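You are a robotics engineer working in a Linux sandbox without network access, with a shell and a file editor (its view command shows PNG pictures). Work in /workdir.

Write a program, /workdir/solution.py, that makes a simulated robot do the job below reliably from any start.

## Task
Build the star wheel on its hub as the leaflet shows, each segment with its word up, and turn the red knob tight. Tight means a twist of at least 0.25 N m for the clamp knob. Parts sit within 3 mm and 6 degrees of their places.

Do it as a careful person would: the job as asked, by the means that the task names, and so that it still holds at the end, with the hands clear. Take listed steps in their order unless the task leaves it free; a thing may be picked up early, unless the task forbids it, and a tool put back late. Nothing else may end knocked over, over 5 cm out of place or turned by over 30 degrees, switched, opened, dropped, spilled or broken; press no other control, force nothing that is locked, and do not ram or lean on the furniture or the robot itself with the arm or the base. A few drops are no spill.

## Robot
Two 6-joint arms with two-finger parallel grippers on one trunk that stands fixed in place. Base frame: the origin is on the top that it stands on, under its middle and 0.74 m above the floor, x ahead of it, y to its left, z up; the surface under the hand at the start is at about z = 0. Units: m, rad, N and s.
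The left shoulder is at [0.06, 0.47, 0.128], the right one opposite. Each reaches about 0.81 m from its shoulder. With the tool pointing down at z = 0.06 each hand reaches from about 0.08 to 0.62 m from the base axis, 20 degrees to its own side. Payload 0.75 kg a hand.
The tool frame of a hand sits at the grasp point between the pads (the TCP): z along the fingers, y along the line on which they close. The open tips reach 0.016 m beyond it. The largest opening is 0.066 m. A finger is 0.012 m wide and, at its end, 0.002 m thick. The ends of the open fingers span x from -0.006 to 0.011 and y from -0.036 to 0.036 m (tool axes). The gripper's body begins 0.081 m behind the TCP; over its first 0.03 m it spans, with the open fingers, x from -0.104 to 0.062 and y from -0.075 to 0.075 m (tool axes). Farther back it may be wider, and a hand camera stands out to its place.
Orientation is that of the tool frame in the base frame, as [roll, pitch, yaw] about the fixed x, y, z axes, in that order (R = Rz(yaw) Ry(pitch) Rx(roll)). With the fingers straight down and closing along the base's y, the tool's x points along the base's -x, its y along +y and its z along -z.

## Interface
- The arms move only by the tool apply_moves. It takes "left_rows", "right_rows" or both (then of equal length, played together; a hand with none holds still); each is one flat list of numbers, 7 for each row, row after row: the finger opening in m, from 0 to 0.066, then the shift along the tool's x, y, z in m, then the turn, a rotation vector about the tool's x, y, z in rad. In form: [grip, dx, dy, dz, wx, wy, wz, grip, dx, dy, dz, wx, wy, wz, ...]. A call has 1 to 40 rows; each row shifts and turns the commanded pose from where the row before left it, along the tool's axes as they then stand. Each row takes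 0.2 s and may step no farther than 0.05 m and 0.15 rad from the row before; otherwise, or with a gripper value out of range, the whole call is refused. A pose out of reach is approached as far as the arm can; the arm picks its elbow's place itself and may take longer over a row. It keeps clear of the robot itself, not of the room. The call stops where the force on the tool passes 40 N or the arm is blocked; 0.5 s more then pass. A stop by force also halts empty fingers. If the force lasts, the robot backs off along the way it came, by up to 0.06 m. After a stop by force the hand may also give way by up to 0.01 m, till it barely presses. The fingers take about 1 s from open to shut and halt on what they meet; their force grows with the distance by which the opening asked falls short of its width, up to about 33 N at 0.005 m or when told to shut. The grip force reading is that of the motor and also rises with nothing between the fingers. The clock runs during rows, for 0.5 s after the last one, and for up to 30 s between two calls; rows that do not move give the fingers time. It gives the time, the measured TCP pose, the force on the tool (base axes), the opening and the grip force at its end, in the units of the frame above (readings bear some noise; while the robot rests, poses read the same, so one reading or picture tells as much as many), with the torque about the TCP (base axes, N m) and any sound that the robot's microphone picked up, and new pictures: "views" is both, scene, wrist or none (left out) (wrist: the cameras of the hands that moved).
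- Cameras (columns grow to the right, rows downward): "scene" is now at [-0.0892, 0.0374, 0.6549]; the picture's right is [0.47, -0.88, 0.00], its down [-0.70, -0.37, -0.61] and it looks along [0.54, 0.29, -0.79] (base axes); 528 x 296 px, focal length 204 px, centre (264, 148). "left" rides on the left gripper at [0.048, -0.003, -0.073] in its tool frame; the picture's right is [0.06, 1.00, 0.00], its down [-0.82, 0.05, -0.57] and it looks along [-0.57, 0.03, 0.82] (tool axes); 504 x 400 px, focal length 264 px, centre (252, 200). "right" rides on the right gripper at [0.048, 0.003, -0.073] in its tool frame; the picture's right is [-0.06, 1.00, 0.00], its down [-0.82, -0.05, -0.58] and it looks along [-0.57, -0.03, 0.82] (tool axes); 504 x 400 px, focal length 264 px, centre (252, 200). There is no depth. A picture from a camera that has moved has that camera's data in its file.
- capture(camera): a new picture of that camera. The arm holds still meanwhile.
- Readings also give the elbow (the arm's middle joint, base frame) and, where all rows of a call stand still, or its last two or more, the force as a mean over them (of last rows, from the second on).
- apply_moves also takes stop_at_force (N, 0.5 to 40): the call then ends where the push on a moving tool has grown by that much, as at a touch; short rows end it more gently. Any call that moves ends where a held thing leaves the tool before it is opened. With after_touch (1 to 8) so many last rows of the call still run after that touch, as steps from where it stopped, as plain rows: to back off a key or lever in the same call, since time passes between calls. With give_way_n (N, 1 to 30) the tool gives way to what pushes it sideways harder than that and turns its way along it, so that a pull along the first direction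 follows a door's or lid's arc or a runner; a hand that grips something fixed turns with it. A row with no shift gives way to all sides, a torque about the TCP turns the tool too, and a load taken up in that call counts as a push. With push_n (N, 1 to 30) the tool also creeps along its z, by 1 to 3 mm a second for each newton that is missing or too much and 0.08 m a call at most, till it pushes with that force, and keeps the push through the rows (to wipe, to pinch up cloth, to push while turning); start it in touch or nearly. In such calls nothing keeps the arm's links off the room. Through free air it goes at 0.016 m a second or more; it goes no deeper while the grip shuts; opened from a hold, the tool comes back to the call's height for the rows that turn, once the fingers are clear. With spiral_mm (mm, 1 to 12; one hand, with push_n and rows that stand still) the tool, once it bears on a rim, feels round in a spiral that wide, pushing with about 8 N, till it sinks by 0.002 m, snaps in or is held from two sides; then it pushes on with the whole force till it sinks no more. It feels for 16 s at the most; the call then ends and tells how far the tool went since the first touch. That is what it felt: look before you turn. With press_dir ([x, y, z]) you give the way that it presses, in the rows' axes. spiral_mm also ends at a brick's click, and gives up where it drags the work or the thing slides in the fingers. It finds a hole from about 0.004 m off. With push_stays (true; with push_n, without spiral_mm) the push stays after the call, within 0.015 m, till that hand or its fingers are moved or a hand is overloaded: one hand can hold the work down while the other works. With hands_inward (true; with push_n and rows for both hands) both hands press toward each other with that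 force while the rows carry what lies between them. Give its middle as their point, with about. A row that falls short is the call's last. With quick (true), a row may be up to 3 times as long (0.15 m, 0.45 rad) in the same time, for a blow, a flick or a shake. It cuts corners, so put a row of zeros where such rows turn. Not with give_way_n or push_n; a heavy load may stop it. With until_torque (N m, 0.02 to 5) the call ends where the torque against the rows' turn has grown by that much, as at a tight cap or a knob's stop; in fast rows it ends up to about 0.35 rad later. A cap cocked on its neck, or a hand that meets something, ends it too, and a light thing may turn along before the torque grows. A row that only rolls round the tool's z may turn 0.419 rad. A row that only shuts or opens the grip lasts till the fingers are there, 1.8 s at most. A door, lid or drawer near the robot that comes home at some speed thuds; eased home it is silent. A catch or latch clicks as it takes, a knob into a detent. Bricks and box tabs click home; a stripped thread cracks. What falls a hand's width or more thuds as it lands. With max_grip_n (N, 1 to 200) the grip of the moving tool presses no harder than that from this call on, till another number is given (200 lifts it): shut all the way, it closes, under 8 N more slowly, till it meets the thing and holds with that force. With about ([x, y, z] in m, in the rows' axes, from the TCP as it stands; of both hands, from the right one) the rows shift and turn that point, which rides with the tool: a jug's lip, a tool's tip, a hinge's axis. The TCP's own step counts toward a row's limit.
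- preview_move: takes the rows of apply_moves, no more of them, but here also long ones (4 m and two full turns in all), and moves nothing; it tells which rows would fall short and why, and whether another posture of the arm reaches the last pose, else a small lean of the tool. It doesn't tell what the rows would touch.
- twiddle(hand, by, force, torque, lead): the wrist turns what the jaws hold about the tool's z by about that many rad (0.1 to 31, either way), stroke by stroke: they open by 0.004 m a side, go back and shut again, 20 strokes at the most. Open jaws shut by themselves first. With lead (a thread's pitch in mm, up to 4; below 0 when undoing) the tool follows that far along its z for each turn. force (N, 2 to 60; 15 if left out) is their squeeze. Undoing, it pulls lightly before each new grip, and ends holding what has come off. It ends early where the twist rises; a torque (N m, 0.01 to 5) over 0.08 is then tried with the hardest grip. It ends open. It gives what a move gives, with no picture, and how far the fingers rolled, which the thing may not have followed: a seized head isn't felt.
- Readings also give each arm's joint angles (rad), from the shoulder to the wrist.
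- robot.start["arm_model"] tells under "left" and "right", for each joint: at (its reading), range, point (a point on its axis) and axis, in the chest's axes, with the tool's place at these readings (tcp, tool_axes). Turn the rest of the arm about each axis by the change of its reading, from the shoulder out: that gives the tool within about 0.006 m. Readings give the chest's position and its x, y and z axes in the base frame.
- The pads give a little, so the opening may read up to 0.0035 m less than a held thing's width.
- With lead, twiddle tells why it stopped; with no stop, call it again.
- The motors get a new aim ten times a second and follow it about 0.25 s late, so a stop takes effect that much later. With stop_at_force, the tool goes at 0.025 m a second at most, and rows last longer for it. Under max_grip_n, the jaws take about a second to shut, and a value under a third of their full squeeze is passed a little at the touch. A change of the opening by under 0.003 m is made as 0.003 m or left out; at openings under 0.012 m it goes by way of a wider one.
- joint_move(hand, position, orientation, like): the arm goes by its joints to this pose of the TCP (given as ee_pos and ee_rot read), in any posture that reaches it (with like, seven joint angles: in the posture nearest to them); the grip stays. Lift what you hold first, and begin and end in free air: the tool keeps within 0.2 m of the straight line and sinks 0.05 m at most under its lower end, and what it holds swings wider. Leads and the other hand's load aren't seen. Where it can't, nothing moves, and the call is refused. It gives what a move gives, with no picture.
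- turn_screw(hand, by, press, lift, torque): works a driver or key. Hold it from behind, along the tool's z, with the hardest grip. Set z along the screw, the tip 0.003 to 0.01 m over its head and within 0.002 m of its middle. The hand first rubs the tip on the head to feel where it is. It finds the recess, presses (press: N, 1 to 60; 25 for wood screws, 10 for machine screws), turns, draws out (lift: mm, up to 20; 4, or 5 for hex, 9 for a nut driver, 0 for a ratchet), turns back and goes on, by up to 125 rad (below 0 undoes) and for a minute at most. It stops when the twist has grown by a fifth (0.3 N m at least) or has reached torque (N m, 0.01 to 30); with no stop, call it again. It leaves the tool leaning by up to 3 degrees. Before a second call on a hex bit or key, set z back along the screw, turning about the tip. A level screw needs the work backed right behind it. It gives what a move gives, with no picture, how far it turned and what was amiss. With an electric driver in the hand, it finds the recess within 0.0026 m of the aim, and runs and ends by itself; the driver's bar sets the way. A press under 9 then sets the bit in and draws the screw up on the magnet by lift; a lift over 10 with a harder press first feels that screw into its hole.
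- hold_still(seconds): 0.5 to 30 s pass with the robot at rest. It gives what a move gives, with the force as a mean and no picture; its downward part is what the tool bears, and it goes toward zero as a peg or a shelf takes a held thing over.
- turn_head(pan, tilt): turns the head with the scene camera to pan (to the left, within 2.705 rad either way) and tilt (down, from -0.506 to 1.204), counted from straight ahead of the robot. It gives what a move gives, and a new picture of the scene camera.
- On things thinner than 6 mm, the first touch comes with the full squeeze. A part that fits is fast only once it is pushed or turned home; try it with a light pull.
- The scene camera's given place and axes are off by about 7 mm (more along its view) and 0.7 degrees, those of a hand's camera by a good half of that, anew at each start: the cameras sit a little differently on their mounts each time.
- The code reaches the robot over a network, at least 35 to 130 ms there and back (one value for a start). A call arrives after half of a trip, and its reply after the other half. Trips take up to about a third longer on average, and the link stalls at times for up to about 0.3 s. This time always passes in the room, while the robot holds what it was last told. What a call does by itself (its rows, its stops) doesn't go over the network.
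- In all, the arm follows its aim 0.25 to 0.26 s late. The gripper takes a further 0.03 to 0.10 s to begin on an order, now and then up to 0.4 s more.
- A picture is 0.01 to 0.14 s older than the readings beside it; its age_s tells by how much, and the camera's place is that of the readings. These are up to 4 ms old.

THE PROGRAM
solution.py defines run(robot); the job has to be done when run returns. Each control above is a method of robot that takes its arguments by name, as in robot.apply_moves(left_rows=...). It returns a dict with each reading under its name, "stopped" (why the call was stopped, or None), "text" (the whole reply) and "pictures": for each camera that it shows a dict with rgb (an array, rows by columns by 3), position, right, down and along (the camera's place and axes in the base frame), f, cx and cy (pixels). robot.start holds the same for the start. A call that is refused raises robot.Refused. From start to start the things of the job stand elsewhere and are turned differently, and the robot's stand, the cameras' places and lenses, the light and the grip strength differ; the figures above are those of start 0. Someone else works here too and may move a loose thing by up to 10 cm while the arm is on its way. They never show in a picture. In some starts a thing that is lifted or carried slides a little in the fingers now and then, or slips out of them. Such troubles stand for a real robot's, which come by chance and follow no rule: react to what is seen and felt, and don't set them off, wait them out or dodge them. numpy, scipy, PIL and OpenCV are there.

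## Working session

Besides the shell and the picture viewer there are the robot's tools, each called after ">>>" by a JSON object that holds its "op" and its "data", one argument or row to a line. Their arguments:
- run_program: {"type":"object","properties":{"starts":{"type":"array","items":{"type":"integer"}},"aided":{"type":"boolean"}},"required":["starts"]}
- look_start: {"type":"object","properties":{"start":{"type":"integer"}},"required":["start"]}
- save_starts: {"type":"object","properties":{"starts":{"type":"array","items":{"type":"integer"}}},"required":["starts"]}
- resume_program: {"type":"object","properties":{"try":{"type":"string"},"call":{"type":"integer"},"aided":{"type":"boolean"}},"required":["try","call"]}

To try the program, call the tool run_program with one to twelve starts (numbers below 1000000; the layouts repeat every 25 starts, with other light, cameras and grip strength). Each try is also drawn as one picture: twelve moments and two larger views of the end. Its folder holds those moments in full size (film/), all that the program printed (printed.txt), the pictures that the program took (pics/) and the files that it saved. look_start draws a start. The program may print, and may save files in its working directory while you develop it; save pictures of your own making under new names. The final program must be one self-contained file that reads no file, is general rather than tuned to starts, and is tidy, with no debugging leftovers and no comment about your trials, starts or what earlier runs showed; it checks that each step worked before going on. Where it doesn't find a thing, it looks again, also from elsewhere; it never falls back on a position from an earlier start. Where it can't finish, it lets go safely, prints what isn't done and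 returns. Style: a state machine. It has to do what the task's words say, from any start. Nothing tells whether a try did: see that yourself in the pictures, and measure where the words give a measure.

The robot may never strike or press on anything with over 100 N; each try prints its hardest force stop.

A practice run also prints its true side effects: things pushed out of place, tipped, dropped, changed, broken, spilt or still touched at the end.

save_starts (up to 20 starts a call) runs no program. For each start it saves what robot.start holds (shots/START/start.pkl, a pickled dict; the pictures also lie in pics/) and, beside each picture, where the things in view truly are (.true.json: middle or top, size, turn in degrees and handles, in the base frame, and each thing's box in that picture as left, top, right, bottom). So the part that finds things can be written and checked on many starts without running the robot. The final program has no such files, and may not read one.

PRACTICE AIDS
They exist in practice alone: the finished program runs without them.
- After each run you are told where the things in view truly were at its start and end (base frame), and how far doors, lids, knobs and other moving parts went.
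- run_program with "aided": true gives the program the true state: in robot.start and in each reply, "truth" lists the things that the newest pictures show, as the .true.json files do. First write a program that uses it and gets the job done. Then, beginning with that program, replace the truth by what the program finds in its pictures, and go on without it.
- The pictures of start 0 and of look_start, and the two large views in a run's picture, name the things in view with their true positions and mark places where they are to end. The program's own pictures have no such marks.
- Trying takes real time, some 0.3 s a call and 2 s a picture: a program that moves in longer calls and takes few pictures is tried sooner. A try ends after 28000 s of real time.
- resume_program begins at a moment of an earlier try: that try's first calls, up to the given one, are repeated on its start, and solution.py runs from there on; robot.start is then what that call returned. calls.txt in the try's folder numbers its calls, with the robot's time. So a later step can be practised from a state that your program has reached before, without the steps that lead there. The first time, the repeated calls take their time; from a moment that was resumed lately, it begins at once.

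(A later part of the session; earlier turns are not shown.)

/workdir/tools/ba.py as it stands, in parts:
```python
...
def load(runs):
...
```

View /workdir/view/a.png

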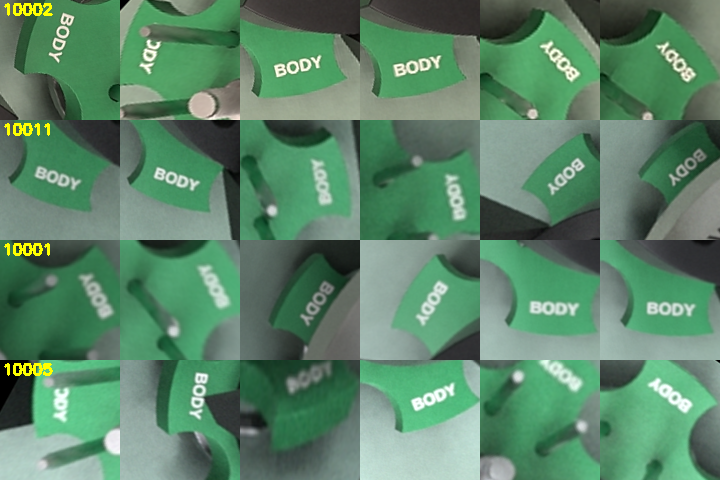

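>>> {"op": "run_program", "data": {
  "starts": [10012,10013,10014,10015,10016,10017,10018,10019,10020,10021,10022,10023]
}}

```text
start 10012: the program ran to its end; ended at 850 s after 614 calls; force stops 0; side effects: none; picture: runs/047_start10012/film.png
truly, at the start (base frame, m): star wheel hub middle [0.402, 0.174, 0.046], turned 21.0 degrees; green star segment middle [0.216, 0.472, 0.007], turned -70.0 degrees; spacer block middle [0.22, 0.241, 0.014], turned 64.0 degrees; white star segment middle [0.238, -0.006, 0.006], turned -66.0 degrees; green star segment middle [0.365, 0.478, 0.007], turned -118.0 degrees; spacer block middle [0.272, 0.136, 0.014], turned -59.0 degrees; white star segment middle [0.369, -0.033, 0.006], turned -98.0 degrees; green star segment middle [0.499, 0.463, 0.007], turned -84.0 degrees; spacer block middle [0.3, 0.338, 0.014], turned -174.0 degrees; white star segment middle [0.517, 0.002, 0.006], turned 92.0 degrees; clamp knob middle [0.442, 0.327, 0.018], turned -72.0 degrees; solenoid coil middle [0.396, -0.268, 0.015], turned -90.0 degrees; valve island leaflet middle [0.666, -0.452, 0.133], turned -90.0 degrees; blue valve middle [0.292, -0.268, 0.013], turned -90.0 degrees; fittings block middle [0.432, -0.698, 0.01], turned -90.0 degrees; pressure gauge middle [0.46, -0.733, 0.039], turned -90.0 degrees
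truly, at the end (base frame, m): star wheel hub middle [0.399, 0.175, 0.046], turned 23.0 degrees; green star segment middle [0.416, 0.138, 0.029], turned 23.0 degrees; white star segment middle [0.359, 0.18, 0.07], turned -97.0 degrees; white star segment middle [0.415, 0.138, 0.07], turned 23.0 degrees; green star segment middle [0.358, 0.18, 0.029], turned -97.0 degrees; white star segment middle [0.424, 0.208, 0.07], turned 144.0 degrees; clamp knob middle [0.399, 0.175, 0.094], turned -86.0 degrees; solenoid coil middle [0.396, -0.268, 0.015], turned -90.0 degrees; valve island leaflet middle [0.666, -0.452, 0.133], turned -90.0 degrees; blue valve middle [0.292, -0.268, 0.013], turned -90.0 degrees; fittings block middle [0.432, -0.698, 0.01], turned -90.0 degrees; pressure gauge middle [0.46, -0.733, 0.039], turned -90.0 degrees; solenoid coil middle [0.396, -0.208, 0.015], turned -90.0 degrees; red valve middle [0.292, -0.208, 0.013], turned -90.0 degrees; solenoid coil middle [0.396, -0.148, 0.015], turned -90.0 degrees; green valve middle [0.292, -0.148, 0.013], turned -90.0 degrees
The star wheel is built and its knob is tight (0.53 N m).

start 10013: the program ran to its end; ended at 735 s after 564 calls; force stops 0; side effects: none; picture: runs/047_start10013/film.png
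truly, at the start (base frame, m): star wheel hub middle [0.319, 0.331, 0.046], turned 31.0 degrees; green star segment middle [0.317, 0.532, 0.007], turned -173.0 degrees; spacer block middle [0.416, 0.082, 0.014], turned 160.0 degrees; white star segment middle [0.237, 0.119, 0.006], turned -105.0 degrees; green star segment middle [0.151, 0.28, 0.007], turned -111.0 degrees; spacer block middle [0.199, 0.433, 0.014], turned 125.0 degrees; white star segment middle [0.274, -0.025, 0.006], turned 9.0 degrees; green star segment middle [0.471, 0.559, 0.007], turned -21.0 degrees; spacer block middle [0.511, 0.231, 0.014], turned 70.0 degrees; white star segment middle [0.508, 0.108, 0.006], turned -83.0 degrees; clamp knob middle [0.484, 0.384, 0.018], turned 39.0 degrees; fittings block middle [0.432, -0.648, 0.01], turned -90.0 degrees; pressure gauge middle [0.46, -0.683, 0.039], turned -90.0 degrees; valve island leaflet middle [0.666, -0.402, 0.133], turned -90.0 degrees; solenoid coil middle [0.396, -0.218, 0.015], turned -90.0 degrees; blue valve middle [0.292, -0.218, 0.013], turned -90.0 degrees
truly, at the end (base frame, m): star wheel hub middle [0.321, 0.332, 0.046], turned 37.0 degrees; green star segment middle [0.337, 0.371, 0.029], turned 157.0 degrees; white star segment middle [0.281, 0.327, 0.07], turned -83.0 degrees; green star segment middle [0.28, 0.327, 0.029], turned -83.0 degrees; white star segment middle [0.346, 0.3, 0.07], turned 37.0 degrees; green star segment middle [0.346, 0.3, 0.029], turned 37.0 degrees; white star segment middle [0.337, 0.37, 0.07], turned 157.0 degrees; clamp knob middle [0.321, 0.332, 0.094], turned 49.0 degrees; fittings block middle [0.432, -0.648, 0.01], turned -90.0 degrees; pressure gauge middle [0.46, -0.683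, 0.039], turned -90.0 degrees; valve island leaflet middle [0.666, -0.402, 0.133], turned -90.0 degrees; solenoid coil middle [0.396, -0.218, 0.015], turned -90.0 degrees; blue valve middle [0.292, -0.218, 0.013], turned -90.0 degrees; solenoid coil middle [0.396, -0.158, 0.015], turned -90.0 degrees; red valve middle [0.292, -0.158, 0.013], turned -90.0 degrees; solenoid coil middle [0.396, -0.098, 0.015], turned -90.0 degrees
The star wheel is built and its knob is tight (0.40 N m).

start 10014: the program ran to its end; ended at 830 s after 639 calls; force stops 0; side effects: none; picture: runs/047_start10014/film.png
truly, at the start (base frame, m): star wheel hub middle [0.39, 0.244, 0.046], turned -98.0 degrees; green star segment middle [0.21, 0.228, 0.007], turned -135.0 degrees; spacer block middle [0.21, 0.408, 0.014], turned -175.0 degrees; white star segment middle [0.253, 0.048, 0.006], turned -136.0 degrees; green star segment middle [0.379, 0.397, 0.007], turned -174.0 degrees; spacer block middle [0.265, 0.529, 0.014], turned 93.0 degrees; white star segment middle [0.397, -0.043, 0.006], turned -99.0 degrees; green star segment middle [0.528, 0.516, 0.007], turned 22.0 degrees; spacer block middle [0.531, 0.293, 0.014], turned 97.0 degrees; white star segment middle [0.505, -0.067, 0.006], turned -90.0 degrees; clamp knob middle [0.506, 0.171, 0.018], turned 97.0 degrees; solenoid coil middle [0.396, -0.268, 0.015], turned -90.0 degrees; valve island leaflet middle [0.666, -0.452, 0.133], turned -90.0 degrees; blue valve middle [0.292, -0.268, 0.013], turned -90.0 degrees; fittings block middle [0.432, -0.698, 0.01], turned -90.0 degrees; pressure gauge middle [0.46, -0.733, 0.039], turned -90.0 degrees
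truly, at the end (base frame, m): star wheel hub middle [0.388, 0.249, 0.046], turned -103.0 degrees; green star segment middle [0.348, 0.259, 0.029], turned -103.0 degrees; white star segment middle [0.349, 0.258, 0.07], turned -103.0 degrees; white star segment middle [0.401, 0.21, 0.07], turned 18.0 degrees; green star segment middle [0.4, 0.21, 0.029], turned 17.0 degrees; white star segment middle [0.416, 0.28, 0.07], turned 137.0 degrees; clamp knob middle [0.388, 0.249, 0.094], turned 91.0 degrees; solenoid coil middle [0.396, -0.268, 0.015], turned -90.0 degrees; valve island leaflet middle [0.666, -0.452, 0.133], turned -90.0 degrees; blue valve middle [0.292, -0.268, 0.013], turned -90.0 degrees; fittings block middle [0.432, -0.698, 0.01], turned -90.0 degrees; pressure gauge middle [0.46, -0.733, 0.039], turned -90.0 degrees; solenoid coil middle [0.396, -0.208, 0.015], turned -90.0 degrees; red valve middle [0.292, -0.208, 0.013], turned -90.0 degrees; solenoid coil middle [0.396, -0.148, 0.015], turned -90.0 degrees; green valve middle [0.292, -0.148, 0.013], turned -90.0 degrees
The star wheel is built and its knob is tight (0.44 N m).

start 10015: the program ran to its end; ended at 782 s after 604 calls; force stops 0; side effects: none; picture: runs/047_start10015/film.png
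truly, at the start (base frame, m): star wheel hub middle [0.393, 0.185, 0.046], turned -111.0 degrees; green star segment middle [0.285, 0.493, 0.007], turned -9.0 degrees; spacer block middle [0.169, 0.208, 0.014], turned -37.0 degrees; white star segment middle [0.136, 0.076, 0.006], turned 164.0 degrees; green star segment middle [0.379, 0.356, 0.007], turned 151.0 degrees; spacer block middle [0.277, 0.241, 0.014], turned -170.0 degrees; white star segment middle [0.341, 0.023, 0.006], turned -98.0 degrees; green star segment middle [0.508, 0.474, 0.007], turned -89.0 degrees; spacer block middle [0.51, 0.263, 0.014], turned -37.0 degrees; white star segment middle [0.472, 0.009, 0.006], turned -110.0 degrees; clamp knob middle [0.515, 0.157, 0.018], turned -121.0 degrees; solenoid coil middle [0.396, -0.268, 0.015], turned -90.0 degrees; valve island leaflet middle [0.666, -0.452, 0.133], turned -90.0 degrees; blue valve middle [0.292, -0.268, 0.013], turned -90.0 degrees; fittings block middle [0.432, -0.698, 0.01], turned -90.0 degrees; pressure gauge middle [0.46, -0.733, 0.039], turned -90.0 degrees
truly, at the end (base frame, m): star wheel hub middle [0.393, 0.185, 0.046], turned -109.0 degrees; green star segment middle [0.354, 0.199, 0.029], turned -110.0 degrees; white star segment middle [0.354, 0.198, 0.07], turned -109.0 degrees; white star segment middle [0.401, 0.145, 0.07], turned 12.0 degrees; green star segment middle [0.401, 0.145, 0.029], turned 10.0 degrees; white star segment middle [0.424, 0.213, 0.07], turned 131.0 degrees; clamp knob middle [0.393, 0.185, 0.094], turned -158.0 degrees; solenoid coil middle [0.396, -0.268, 0.015], turned -90.0 degrees; valve island leaflet middle [0.666, -0.452, 0.133], turned -90.0 degrees; blue valve middle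 [0.292, -0.268, 0.013], turned -90.0 degrees; fittings block middle [0.432, -0.698, 0.01], turned -90.0 degrees; pressure gauge middle [0.46, -0.733, 0.039], turned -90.0 degrees; solenoid coil middle [0.396, -0.208, 0.015], turned -90.0 degrees; red valve middle [0.292, -0.208, 0.013], turned -90.0 degrees; solenoid coil middle [0.396, -0.148, 0.015], turned -90.0 degrees; green valve middle [0.292, -0.148, 0.013], turned -90.0 degrees
The green segment is no longer where it was.
The star wheel is built and its knob is tight (0.41 N m).

start 10016: the program ran to its end; ended at 816 s after 596 calls; force stops 0; side effects: none; picture: runs/047_start10016/film.png
truly, at the start (base frame, m): star wheel hub middle [0.315, 0.173, 0.046], turned -72.0 degrees; green star segment middle [0.224, 0.426, 0.007], turned 129.0 degrees; spacer block middle [0.509, 0.195, 0.014], turned -112.0 degrees; white star segment middle [0.261, 0.009, 0.006], turned -140.0 degrees; green star segment middle [0.37, 0.396, 0.007], turned -103.0 degrees; spacer block middle [0.423, 0.284, 0.014], turned 13.0 degrees; white star segment middle [0.392, 0.015, 0.006], turned -93.0 degrees; green star segment middle [0.489, 0.401, 0.007], turned -115.0 degrees; spacer block middle [0.195, 0.299, 0.014], turned 5.0 degrees; white star segment middle [0.507, 0.071, 0.006], turned -87.0 degrees; clamp knob middle [0.174, 0.148, 0.018], turned 6.0 degrees; green valve middle [0.292, -0.147, 0.013], turned -90.0 degrees; solenoid coil middle [0.396, -0.147, 0.015], turned -90.0 degrees; red valve middle [0.292, -0.207, 0.013], turned -90.0 degrees; solenoid coil middle [0.396, -0.207, 0.015], turned -90.0 degrees; blue valve middle [0.292, -0.267, 0.013], turned -90.0 degrees
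truly, at the end (base frame, m): star wheel hub middle [0.318, 0.172, 0.046], turned -66.0 degrees; white star segment middle [0.322, 0.213, 0.07], turned 174.0 degrees; green star segment middle [0.281, 0.155, 0.029], turned -65.0 degrees; white star segment middle [0.281, 0.155, 0.07], turned -65.0 degrees; white star segment middle [0.352, 0.147, 0.07], turned 54.0 degrees; clamp knob middle [0.318, 0.172, 0.094], turned 5.0 degrees; blue valve middle [0.292, -0.267, 0.013], turned -90.0 degrees; solenoid coil middle [0.396, -0.267, 0.015], turned -90.0 degrees; fittings block middle [0.432, -0.697, 0.01], turned -90.0 degrees; red valve middle [0.292, -0.207, 0.013], turned -90.0 degrees; pressure gauge middle [0.46, -0.732, 0.039], turned -90.0 degrees; solenoid coil middle [0.396, -0.207, 0.015], turned -90.0 degrees; valve island leaflet middle [0.666, -0.452, 0.133], turned -90.0 degrees; green valve middle [0.292, -0.147, 0.013], turned -90.0 degrees; solenoid coil middle [0.396, -0.147, 0.015], turned -90.0 degrees
INSERT: a move ended early: stopped in row 5 (left hand): the held thing left the tool; the commanded pose is now the measured one
GRASP: lifting ended early: stopped in row 5 (left hand): the held thing left the tool; the commanded pose is now the measured one
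GRASP: lifting ended early: stopped in row 5 (left hand): the held thing left the tool; the commanded pose is now the measured one
The star wheel is built and its knob is tight (0.45 N m).

start 10017: the program ran to its end; ended at 775 s after 598 calls; force stops 0; side effects: none; picture: runs/047_start10017/film.png
truly, at the start (base frame, m): star wheel hub middle [0.389, 0.198, 0.046], turned -81.0 degrees; green star segment middle [0.282, 0.483, 0.007], turned 92.0 degrees; spacer block middle [0.274, 0.275, 0.014], turned 65.0 degrees; white star segment middle [0.246, 0.085, 0.006], turned 83.0 degrees; green star segment middle [0.379, 0.379, 0.007], turned 93.0 degrees; spacer block middle [0.129, 0.233, 0.014], turned -58.0 degrees; white star segment middle [0.354, 0.005, 0.006], turned -106.0 degrees; green star segment middle [0.499, 0.373, 0.007], turned -109.0 degrees; spacer block middle [0.26, 0.374, 0.014], turned 10.0 degrees; white star segment middle [0.507, -0.02, 0.006], turned -104.0 degrees; clamp knob middle [0.506, 0.215, 0.018], turned -53.0 degrees; solenoid coil middle [0.396, -0.268, 0.015], turned -90.0 degrees; valve island leaflet middle [0.666, -0.452, 0.133], turned -90.0 degrees; blue valve middle [0.292, -0.268, 0.013], turned -90.0 degrees; fittings block middle [0.432, -0.698, 0.01], turned -90.0 degrees; pressure gauge middle [0.46, -0.733, 0.039], turned -90.0 degrees
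truly, at the end (base frame, m): star wheel hub middle [0.389, 0.197, 0.046], turned -77.0 degrees; white star segment middle [0.401, 0.236, 0.07], turned 163.0 degrees; green star segment middle [0.401, 0.236, 0.029], turned 163.0 degrees; white star segment middle [0.349, 0.188, 0.07], turned -77.0 degrees; green star segment middle [0.349, 0.187, 0.029], turned -77.0 degrees; white star segment middle [0.417, 0.167, 0.07], turned 43.0 degrees; clamp knob middle [0.389, 0.197, 0.094], turned -66.0 degrees; solenoid coil middle [0.396, -0.268, 0.015], turned -90.0 degrees; valve island leaflet middle [0.666, -0.452, 0.133], turned -90.0 degrees; blue valve middle [0.292, -0.268, 0.013], turned -90.0 degrees; fittings block middle [0.432, -0.698, 0.01], turned -90.0 degrees; pressure gauge middle [0.46, -0.733, 0.039], turned -90.0 degrees; solenoid coil middle [0.396, -0.208, 0.015], turned -90.0 degrees; red valve middle [0.292, -0.208, 0.013], turned -90.0 degrees; solenoid coil middle [0.396, -0.148, 0.015], turned -90.0 degrees; green valve middle [0.292, -0.148, 0.013], turned -90.0 degrees
The star wheel is built and its knob is tight (0.42 N m).

start 10018: the program ran to its end; ended at 677 s after 407 calls; force stops 0; side effects: none; picture: runs/047_start10018/film.png
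truly, at the start (base frame, m): star wheel hub middle [0.395, 0.175, 0.046], turned -30.0 degrees; green star segment middle [0.225, 0.466, 0.007], turned -68.0 degrees; spacer block middle [0.353, 0.307, 0.014], turned -46.0 degrees; white star segment middle [0.199, 0.041, 0.006], turned -1.0 degrees; green star segment middle [0.353, 0.434, 0.007], turned -97.0 degrees; spacer block middle [0.176, 0.34, 0.014], turned -77.0 degrees; white star segment middle [0.33, -0.019, 0.006], turned -84.0 degrees; green star segment middle [0.456, 0.445, 0.007], turned -87.0 degrees; spacer block middle [0.432, 0.296, 0.014], turned -72.0 degrees; white star segment middle [0.48, -0.023, 0.006], turned -96.0 degrees; clamp knob middle [0.23, 0.141, 0.018], turned 21.0 degrees; solenoid coil middle [0.396, -0.268, 0.015], turned -90.0 degrees; valve island leaflet middle [0.666, -0.452, 0.133], turned -90.0 degrees; blue valve middle [0.292, -0.268, 0.013], turned -90.0 degrees; fittings block middle [0.432, -0.698, 0.01], turned -90.0 degrees; pressure gauge middle [0.46, -0.733, 0.039], turned -90.0 degrees
truly, at the end (base frame, m): star wheel hub middle [0.396, 0.175, 0.046], turned -31.0 degrees; green star segment middle [0.437, 0.174, 0.029], turned 89.0 degrees; spacer block middle [0.38, 0.148, 0.05], turned -30.0 degrees; white star segment middle [0.199, 0.041, 0.006], turned -1.0 degrees; green star segment middle [0.375, 0.139, 0.029], turned -30.0 degrees; spacer block middle [0.147, 0.335, 0.015], turned -41.0 degrees; white star segment middle [0.33, -0.019, 0.006], turned -84.0 degrees; green star segment middle [0.375, 0.21, 0.029], turned -151.0 degrees; spacer block middle [0.38, 0.201, 0.05], turned -151.0 degrees; white star segment middle [0.48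, -0.023, 0.006], turned -96.0 degrees; clamp knob middle [0.23, 0.141, 0.018], turned 21.0 degrees; solenoid coil middle [0.396, -0.268, 0.015], turned -90.0 degrees; valve island leaflet middle [0.666, -0.452, 0.133], turned -90.0 degrees; blue valve middle [0.292, -0.268, 0.013], turned -90.0 degrees; fittings block middle [0.432, -0.698, 0.01], turned -90.0 degrees; pressure gauge middle [0.46, -0.733, 0.039], turned -90.0 degrees
GRASP: lifting ended early: stopped in row 5 (left hand): the held thing left the tool; the commanded pose is now the measured one
INSERT: a move ended early: stopped in row 1 (left hand): the held thing left the tool; the commanded pose is now the measured one
The spacer is no longer where it was.
Not done: 1 x spacer not on the hub.
Not done: 3 x white segment not on the hub.
Not done: 1 x knob not on the hub.
Not done: the knob isn't tight.

start 10019: the program ran to its end; ended at 809 s after 610 calls; force stops 0; side effects: none; picture: runs/047_start10019/film.png
truly, at the start (base frame, m): star wheel hub middle [0.377, 0.222, 0.046], turned -90.0 degrees; green star segment middle [0.209, 0.396, 0.007], turned 1.0 degrees; spacer block middle [0.169, 0.156, 0.014], turned 98.0 degrees; white star segment middle [0.144, 0.03, 0.006], turned -103.0 degrees; green star segment middle [0.376, 0.397, 0.007], turned -104.0 degrees; spacer block middle [0.252, 0.129, 0.014], turned 71.0 degrees; white star segment middle [0.31, -0.011, 0.006], turned -69.0 degrees; green star segment middle [0.475, 0.408, 0.007], turned -89.0 degrees; spacer block middle [0.482, 0.283, 0.014], turned 172.0 degrees; white star segment middle [0.442, 0.021, 0.006], turned -97.0 degrees; clamp knob middle [0.474, 0.154, 0.018], turned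 3.0 degrees; solenoid coil middle [0.396, -0.268, 0.015], turned -90.0 degrees; valve island leaflet middle [0.666, -0.452, 0.133], turned -90.0 degrees; blue valve middle [0.292, -0.268, 0.013], turned -90.0 degrees; fittings block middle [0.432, -0.698, 0.01], turned -90.0 degrees; pressure gauge middle [0.46, -0.733, 0.039], turned -90.0 degrees
truly, at the end (base frame, m): star wheel hub middle [0.376, 0.227, 0.046], turned -87.0 degrees; green star segment middle [0.398, 0.192, 0.029], turned 32.0 degrees; white star segment middle [0.335, 0.225, 0.07], turned -87.0 degrees; green star segment middle [0.335, 0.225, 0.029], turned -87.0 degrees; white star segment middle [0.398, 0.192, 0.07], turned 31.0 degrees; white star segment middle [0.395, 0.263, 0.07], turned 153.0 degrees; clamp knob middle [0.376, 0.227, 0.094], turned -18.0 degrees; solenoid coil middle [0.396, -0.268, 0.015], turned -90.0 degrees; valve island leaflet middle [0.666, -0.452, 0.133], turned -90.0 degrees; blue valve middle [0.292, -0.268, 0.013], turned -90.0 degrees; fittings block middle [0.432, -0.698, 0.01], turned -90.0 degrees; pressure gauge middle [0.46, -0.733, 0.039], turned -90.0 degrees; solenoid coil middle [0.396, -0.208, 0.015], turned -90.0 degrees; red valve middle [0.292, -0.208, 0.013], turned -90.0 degrees; solenoid coil middle [0.396, -0.148, 0.015], turned -90.0 degrees; green valve middle [0.292, -0.148, 0.013], turned -90.0 degrees
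GRASP: lifting ended early: stopped in row 5 (left hand): the held thing left the tool; the commanded pose is now the measured one
REACH: a place is out of reach
The star wheel is built and its knob is tight (0.42 N m).

start 10020: the program ran to its end; ended at 866 s after 684 calls; force stops 0; side effects: none; picture: runs/047_start10020/film.png
truly, at the start (base frame, m): star wheel hub middle [0.366, 0.191, 0.046], turned 149.0 degrees; green star segment middle [0.209, 0.472, 0.007], turned -52.0 degrees; spacer block middle [0.514, 0.281, 0.014], turned -67.0 degrees; white star segment middle [0.144, 0.033, 0.006], turned 172.0 degrees; green star segment middle [0.354, 0.361, 0.007], turned -91.0 degrees; spacer block middle [0.232, 0.345, 0.014], turned -149.0 degrees; white star segment middle [0.319, 0.023, 0.006], turned -95.0 degrees; green star segment middle [0.462, 0.442, 0.007], turned 94.0 degrees; spacer block middle [0.246, 0.076, 0.014], turned 94.0 degrees; white star segment middle [0.453, -0.008, 0.006], turned 151.0 degrees; clamp knob middle [0.497, 0.154, 0.018], turned 77.0 degrees; solenoid coil middle [0.396, -0.268, 0.015], turned -90.0 degrees; valve island leaflet middle [0.666, -0.452, 0.133], turned -90.0 degrees; blue valve middle [0.292, -0.268, 0.013], turned -90.0 degrees; fittings block middle [0.432, -0.698, 0.01], turned -90.0 degrees; pressure gauge middle [0.46, -0.733, 0.039], turned -90.0 degrees
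truly, at the end (base frame, m): star wheel hub middle [0.367, 0.192, 0.046], turned 154.0 degrees; green star segment middle [0.385, 0.228, 0.029], turned 154.0 degrees; white star segment middle [0.326, 0.189, 0.07], turned -86.0 degrees; green star segment middle [0.326, 0.189, 0.029], turned -87.0 degrees; white star segment middle [0.39, 0.157, 0.07], turned 34.0 degrees; white star segment middle [0.385, 0.228, 0.07], turned 153.0 degrees; clamp knob middle [0.367, 0.192, 0.094], turned 46.0 degrees; solenoid coil middle [0.396, -0.268, 0.015], turned -90.0 degrees; valve island leaflet middle [0.666, -0.452, 0.133], turned -90.0 degrees; blue valve middle [0.292, -0.268, 0.013], turned -90.0 degrees; fittings block middle [0.432, -0.698, 0.01], turned -90.0 degrees; solenoid coil middle [0.396, -0.208, 0.015], turned -90.0 degrees; red valve middle [0.292, -0.208, 0.013], turned -90.0 degrees; solenoid coil middle [0.396, -0.148, 0.015], turned -90.0 degrees; green valve middle [0.292, -0.148, 0.013], turned -90.0 degrees
The spacer is no longer where it was.
The star wheel is built and its knob is tight (0.41 N m).

start 10021: the program ran to its end; ended at 798 s after 632 calls; force stops 0; side effects: none; picture: runs/047_start10021/film.png
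truly, at the start (base frame, m): star wheel hub middle [0.344, 0.188, 0.046], turned -169.0 degrees; green star segment middle [0.218, 0.475, 0.007], turned 82.0 degrees; spacer block middle [0.255, 0.288, 0.014], turned 4.0 degrees; white star segment middle [0.183, 0.027, 0.006], turned 164.0 degrees; green star segment middle [0.345, 0.433, 0.007], turned -88.0 degrees; spacer block middle [0.231, 0.151, 0.014], turned -179.0 degrees; white star segment middle [0.346, -0.011, 0.006], turned -99.0 degrees; green star segment middle [0.465, 0.482, 0.007], turned -69.0 degrees; spacer block middle [0.466, 0.201, 0.014], turned 16.0 degrees; white star segment middle [0.533, -0.049, 0.006], turned -98.0 degrees; clamp knob middle [0.474, 0.293, 0.018], turned -34.0 degrees; solenoid coil middle [0.396, -0.268, 0.015], turned -90.0 degrees; valve island leaflet middle [0.666, -0.452, 0.133], turned -90.0 degrees; blue valve middle [0.292, -0.268, 0.013], turned -90.0 degrees; fittings block middle [0.432, -0.698, 0.01], turned -90.0 degrees; pressure gauge middle [0.46, -0.733, 0.039], turned -90.0 degrees
truly, at the end (base frame, m): star wheel hub middle [0.343, 0.187, 0.046], turned -165.0 degrees; white star segment middle [0.332, 0.227, 0.07], turned -165.0 degrees; green star segment middle [0.332, 0.226, 0.029], turned -165.0 degrees; white star segment middle [0.314, 0.158, 0.07], turned -45.0 degrees; green star segment middle [0.314, 0.158, 0.029], turned -45.0 degrees; white star segment middle [0.382, 0.177, 0.07], turned 75.0 degrees; clamp knob middle [0.343, 0.187, 0.094], turned -94.0 degrees; solenoid coil middle [0.396, -0.268, 0.015], turned -90.0 degrees; valve island leaflet middle [0.666, -0.452, 0.133], turned -90.0 degrees; blue valve middle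 [0.292, -0.268, 0.013], turned -90.0 degrees; fittings block middle [0.432, -0.698, 0.01], turned -90.0 degrees; pressure gauge middle [0.46, -0.733, 0.039], turned -90.0 degrees; solenoid coil middle [0.396, -0.208, 0.015], turned -90.0 degrees; red valve middle [0.292, -0.208, 0.013], turned -90.0 degrees; solenoid coil middle [0.396, -0.148, 0.015], turned -90.0 degrees; green valve middle [0.292, -0.148, 0.013], turned -90.0 degrees
INSERT: a move ended early: stopped in row 4 (left hand): the held thing left the tool; the commanded pose is now the measured one
GRASP: lifting ended early: stopped in row 5 (left hand): the held thing left the tool; the commanded pose is now the measured one
The star wheel is built and its knob is tight (0.45 N m).

start 10022: the program ran to its end; ended at 789 s after 630 calls; force stops 0; side effects: none; picture: runs/047_start10022/film.png
truly, at the start (base frame, m): star wheel hub middle [0.478, 0.191, 0.046], turned 23.0 degrees; green star segment middle [0.301, 0.39, 0.007], turned -86.0 degrees; spacer block middle [0.338, 0.281, 0.014], turned 162.0 degrees; white star segment middle [0.209, 0.032, 0.006], turned 19.0 degrees; green star segment middle [0.098, 0.273, 0.007], turned 71.0 degrees; spacer block middle [0.251, 0.249, 0.014], turned 71.0 degrees; white star segment middle [0.318, -0.085, 0.006], turned 0.0 degrees; green star segment middle [0.558, 0.452, 0.007], turned 85.0 degrees; spacer block middle [0.46, 0.464, 0.014], turned 50.0 degrees; white star segment middle [0.46, -0.014, 0.006], turned -61.0 degrees; clamp knob middle [0.317, 0.153, 0.018], turned -66.0 degrees; solenoid coil middle [0.396, -0.268, 0.015], turned -90.0 degrees; valve island leaflet middle [0.666, -0.452, 0.133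], turned -90.0 degrees; blue valve middle [0.292, -0.268, 0.013], turned -90.0 degrees; fittings block middle [0.432, -0.698, 0.01], turned -90.0 degrees; pressure gauge middle [0.46, -0.733, 0.039], turned -90.0 degrees
truly, at the end (base frame, m): star wheel hub middle [0.48, 0.191, 0.046], turned 28.0 degrees; green star segment middle [0.439, 0.192, 0.029], turned -91.0 degrees; white star segment middle [0.5, 0.154, 0.07], turned 29.0 degrees; white star segment middle [0.501, 0.226, 0.07], turned 148.0 degrees; white star segment middle [0.439, 0.192, 0.07], turned -91.0 degrees; clamp knob middle [0.48, 0.191, 0.094], turned -79.0 degrees; solenoid coil middle [0.396, -0.268, 0.015], turned -90.0 degrees; valve island leaflet middle [0.666, -0.452, 0.133], turned -90.0 degrees; blue valve middle [0.292, -0.268, 0.013], turned -90.0 degrees; fittings block middle [0.432, -0.698, 0.01], turned -90.0 degrees; pressure gauge middle [0.46, -0.733, 0.039], turned -90.0 degrees; solenoid coil middle [0.396, -0.208, 0.015], turned -90.0 degrees; red valve middle [0.292, -0.208, 0.013], turned -90.0 degrees; solenoid coil middle [0.396, -0.148, 0.015], turned -90.0 degrees; green valve middle [0.292, -0.148, 0.013], turned -90.0 degrees
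The star wheel is built and its knob is tight (0.40 N m).

start 10023: the program ran to its end; ended at 729 s after 550 calls; force stops 0; side effects: none; picture: runs/047_start10023/film.png
truly, at the start (base frame, m): star wheel hub middle [0.324, 0.168, 0.046], turned 85.0 degrees; green star segment middle [0.245, 0.446, 0.007], turned 79.0 degrees; spacer block middle [0.111, 0.269, 0.014], turned 49.0 degrees; white star segment middle [0.197, 0.105, 0.006], turned -90.0 degrees; green star segment middle [0.379, 0.442, 0.007], turned -79.0 degrees; spacer block middle [0.197, 0.268, 0.014], turned -31.0 degrees; white star segment middle [0.354, 0.002, 0.006], turned -95.0 degrees; green star segment middle [0.49, 0.37, 0.007], turned -90.0 degrees; spacer block middle [0.517, 0.165, 0.014], turned -13.0 degrees; white star segment middle [0.464, 0.017, 0.006], turned -100.0 degrees; clamp knob middle [0.356, 0.282, 0.018], turned 33.0 degrees; green valve middle [0.292, -0.147, 0.013], turned -90.0 degrees; solenoid coil middle [0.396, -0.147, 0.015], turned -90.0 degrees; red valve middle [0.292, -0.207, 0.013], turned -90.0 degrees; solenoid coil middle [0.396, -0.207, 0.015], turned -90.0 degrees; blue valve middle [0.292, -0.267, 0.013], turned -90.0 degrees
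truly, at the end (base frame, m): star wheel hub middle [0.321, 0.169, 0.046], turned 88.0 degrees; white star segment middle [0.299, 0.135, 0.07], turned -32.0 degrees; green star segment middle [0.299, 0.134, 0.029], turned -31.0 degrees; white star segment middle [0.301, 0.206, 0.07], turned -152.0 degrees; green star segment middle [0.301, 0.206, 0.029], turned -152.0 degrees; white star segment middle [0.362, 0.169, 0.07], turned 88.0 degrees; clamp knob middle [0.321, 0.169, 0.094], turned -23.0 degrees; blue valve middle [0.292, -0.267, 0.013], turned -90.0 degrees; solenoid coil middle [0.396, -0.267, 0.015], turned -90.0 degrees; fittings block middle [0.432, -0.697, 0.01], turned -90.0 degrees; red valve middle [0.292, -0.207, 0.013], turned -90.0 degrees; solenoid coil middle [0.396, -0.207, 0.015], turned -90.0 degrees; valve island leaflet middle [0.666, -0.452, 0.133], turned -90.0 degrees; green valve middle [0.292, -0.147, 0.013], turned -90.0 degrees; solenoid coil middle [0.396, -0.147, 0.015], turned -90.0 degrees
The spacer is no longer where it was.
The star wheel is built and its knob is tight (0.51 N m).
```

View /workdir/runs/047_start10018/film.png

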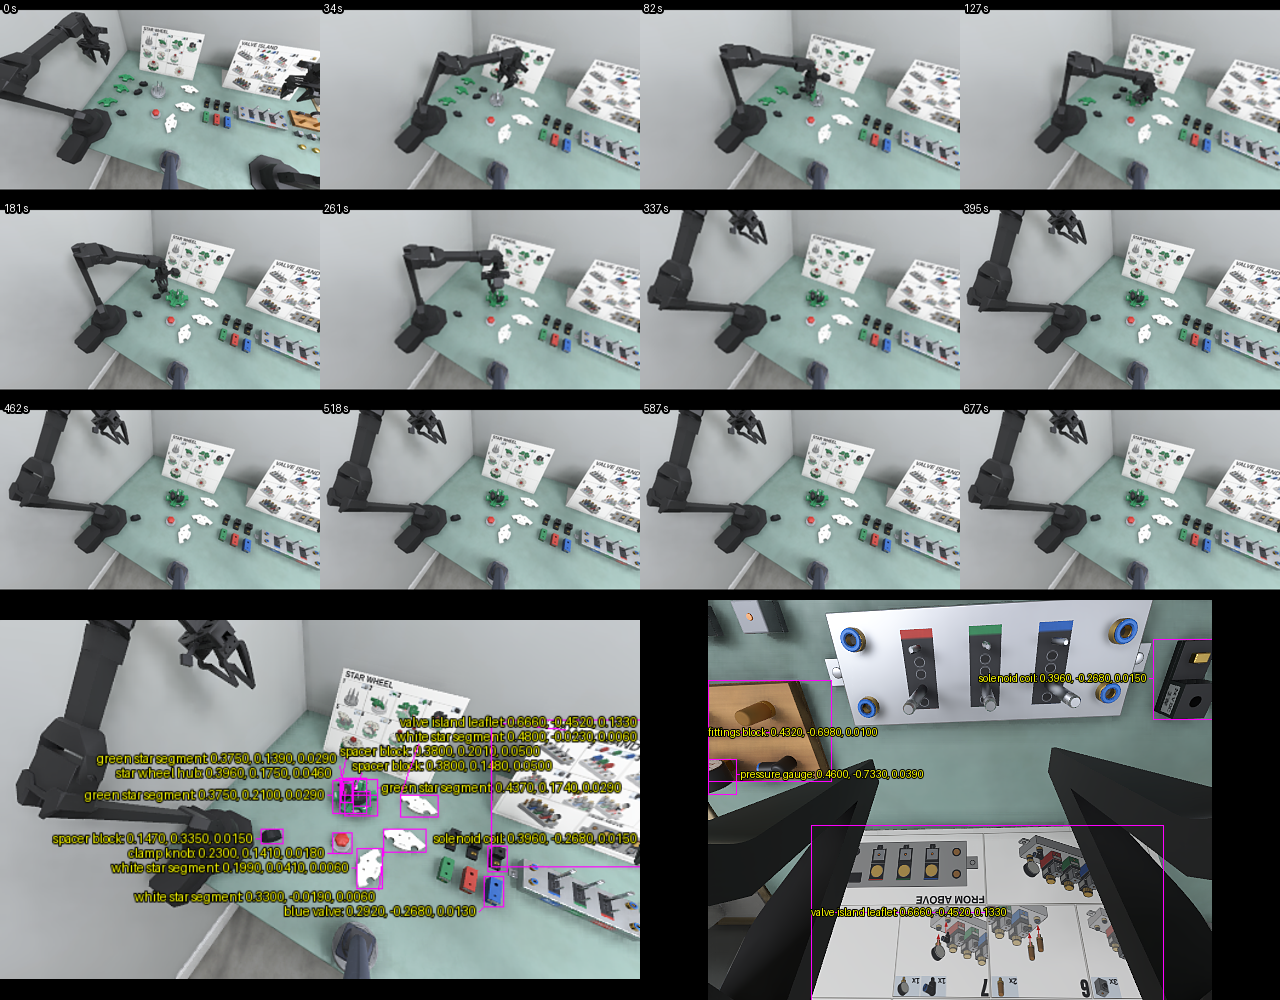

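```bash
cd /workdir && sed -n '225,410p' runs/047_start10018/calls.txt | awk '{printf "%s:%s:%s ", $1,$2,substr($4,1,4)} END{print ""}'; ls runs/047_start10018/pics/*.png | awk -F/ '{print $NF}' | sort -n | tail -95 | tr '\n' ' '
```

```text
225:267.1:appl 226:267.9:appl 227:268.7:appl 228:268.8:capt 229:270.4:appl 230:271.4:appl 231:272.5:appl 232:274.3:appl 233:276.0:appl 234:276.1:capt 235:280.0:appl 236:280.1:capt 237:280.2:capt 238:281.2:appl 239:282.4:appl 240:282.5:capt 241:283.9:appl 242:285.1:appl 243:286.7:appl 244:286.8:capt 245:290.0:appl 246:291.6:hold 247:292.3:appl 248:293.5:appl 249:295.3:appl 250:296.5:appl 251:300.4:appl 252:300.5:capt 253:303.2:appl 254:303.2:capt 255:308.5:appl 256:308.5:capt 257:310.4:appl 258:310.4:capt 259:319.0:appl 260:319.1:capt 261:328.1:appl 262:329.2:appl 263:329.3:capt 264:336.6:appl 265:336.7:capt 266:339.8:appl 267:339.9:capt 268:343.1:appl 269:343.2:capt 270:349.2:appl 271:349.3:capt 272:351.9:appl 273:352.0:capt 274:360.2:appl 275:360.3:capt 276:367.4:appl 277:367.5:capt 278:372.2:appl 279:372.2:capt 280:375.7:appl 281:375.8:capt 282:380.1:appl 283:380.1:capt 284:387.8:appl 285:387.9:capt 286:392.1:appl 287:392.2:capt 288:395.3:appl 289:395.4:capt 290:398.1:appl 291:398.2:capt 292:402.9:appl 293:402.9:capt 294:407.5:appl 295:407.6:capt 296:416.2:appl 297:416.3:capt 298:421.1:appl 299:421.2:capt 300:423.4:appl 301:426.6:appl 302:426.7:capt 303:431.1:appl 304:431.2:capt 305:436.5:appl 306:436.5:capt 307:441.6:appl 308:441.7:capt 309:450.8:appl 310:452.2:appl 311:452.3:capt 312:455.2:appl 313:455.3:capt 314:461.5:appl 315:461.6:capt 316:466.9:appl 317:467.0:capt 318:473.4:appl 319:473.4:capt 320:475.4:appl 321:475.5:capt 322:477.6:appl 323:477.7:capt 324:480.2:appl 325:480.3:capt 326:481.9:appl 327:486.8:appl 328:486.9:capt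 329:491.9:appl 330:491.9:capt 331:497.9:appl 332:498.0:capt 333:504.1:appl 334:504.2:capt 335:506.4:appl 336:506.5:capt 337:508.4:appl 338:508.5:capt 339:513.4:appl 340:518.0:appl 341:518.1:capt 342:523.4:appl 343:523.5:capt 344:526.8:appl 345:526.9:capt 346:532.0:appl 347:532.1:capt 348:541.2:appl 349:542.6:appl 350:542.7:capt 351:545.8:appl 352:545.9:capt 353:553.9:appl 354:554.0:capt 355:560.4:appl 356:560.5:capt 357:567.2:appl 358:567.3:capt 359:573.2:appl 360:573.3:capt 361:575.3:appl 362:575.4:capt 363:577.9:appl 364:578.0:capt 365:581.6:appl 366:586.5:appl 367:586.6:capt 368:591.3:appl 369:591.4:capt 370:593.6:appl 371:593.6:capt 372:596.4:appl 373:596.5:capt 374:598.8:appl 375:598.9:capt 376:601.0:appl 377:601.0:capt 378:605.8:appl 379:610.4:appl 380:610.5:capt 381:615.3:appl 382:615.4:capt 383:618.3:appl 384:618.4:capt 385:620.1:appl 386:620.2:capt 387:622.8:appl 388:622.9:capt 389:625.0:appl 390:625.2:capt 391:633.5:appl 392:633.6:capt 393:636.4:appl 394:636.5:capt 395:641.8:appl 396:641.9:capt 397:644.0:appl 398:644.2:capt 399:653.8:appl 400:654.6:appl 401:654.7:capt 402:664.1:appl 403:665.5:appl 404:665.6:capt 405:670.2:appl 406:671.2:appl 407:676.7:appl 
172_left.png 181_left.png 183_left.png 186_left.png 203_left.png 210_left.png 212_left.png 213_scene.png 216_left.png 228_scene.png 230_left.png 232_left.png 233_scene.png 236_left.png 241_left.png 243_left.png 247_left.png 256_left.png 263_left.png 265_left.png 266_scene.png 269_left.png 273_left.png 282_scene.png 284_left.png 286_left.png 288_left.png 291_left.png 294_left.png 297_scene.png 299_left.png 301_left.png 303_left.png 305_left.png 308_left.png 310_scene.png 312_left.png 314_left.png 316_left.png 319_left.png 321_left.png 323_scene.png 325_left.png 327_left.png 329_left.png 332_left.png 334_left.png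 337_scene.png 339_left.png 341_left.png 343_left.png 347_left.png 349_left.png 351_scene.png 353_left.png 355_left.png 357_left.png 359_left.png 361_left.png 365_scene.png 367_left.png 369_left.png 371_left.png 373_left.png 375_left.png 379_scene.png 381_left.png 383_left.png 385_left.png 388_left.png 391_left.png 393_scene.png 395_left.png 397_left.png 399_left.png 401_left.png 403_left.png 407_scene.png 409_left.png 411_left.png 413_left.png 415_left.png 417_left.png 420_scene.png 422_left.png 424_left.png 426_left.png 428_left.png 430_left.png 432_scene.png 434_left.png 436_left.png 438_left.png 441_left.png 444_left.png 
```

```bash
cd /workdir && cat > tools/sheet.py <<'E'
import sys,cv2,numpy as np,glob,os,json
run,a,b=sys.argv[1],int(sys.argv[2]),int(sys.argv[3]);P=np.array(list(map(float,sys.argv[4].split(',')))) if len(sys.argv)>4 else None
ims=[]
for f in sorted(glob.glob(f'/workdir/runs/{run}/pics/*_left.png'),key=lambda f:int(os.path.basename(f).split('_')[0])):
    n=int(os.path.basename(f).split('_')[0])
    if a<=n<=b:
        im=cv2.imread(f);c=json.load(open(f[:-3]+'json'))
        if P is not None:
            d=P-c['position'];z=d@c['along']
            if z>0: cv2.circle(im,(int(c['cx']+c['f']*(d@c['right'])/z),int(c['cy']+c['f']*(d@c['down'])/z)),50,(255,0,255),2)
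        im=cv2.resize(im,(252,200),interpolation=cv2.INTER_AREA);cv2.putText(im,str(n),(2,16),0,0.55,(0,255,255),2);ims.append(im)
while len(ims)%6: ims.append(ims[0]*0)
cv2.imwrite('/workdir/view/a.png',np.vstack([np.hstack(ims[k:k+6]) for k in range(0,len(ims),6)]))
E
python tools/sheet.py 047_start10018 256 349 0.147,0.335,0.015
```

```text
(no output)
```

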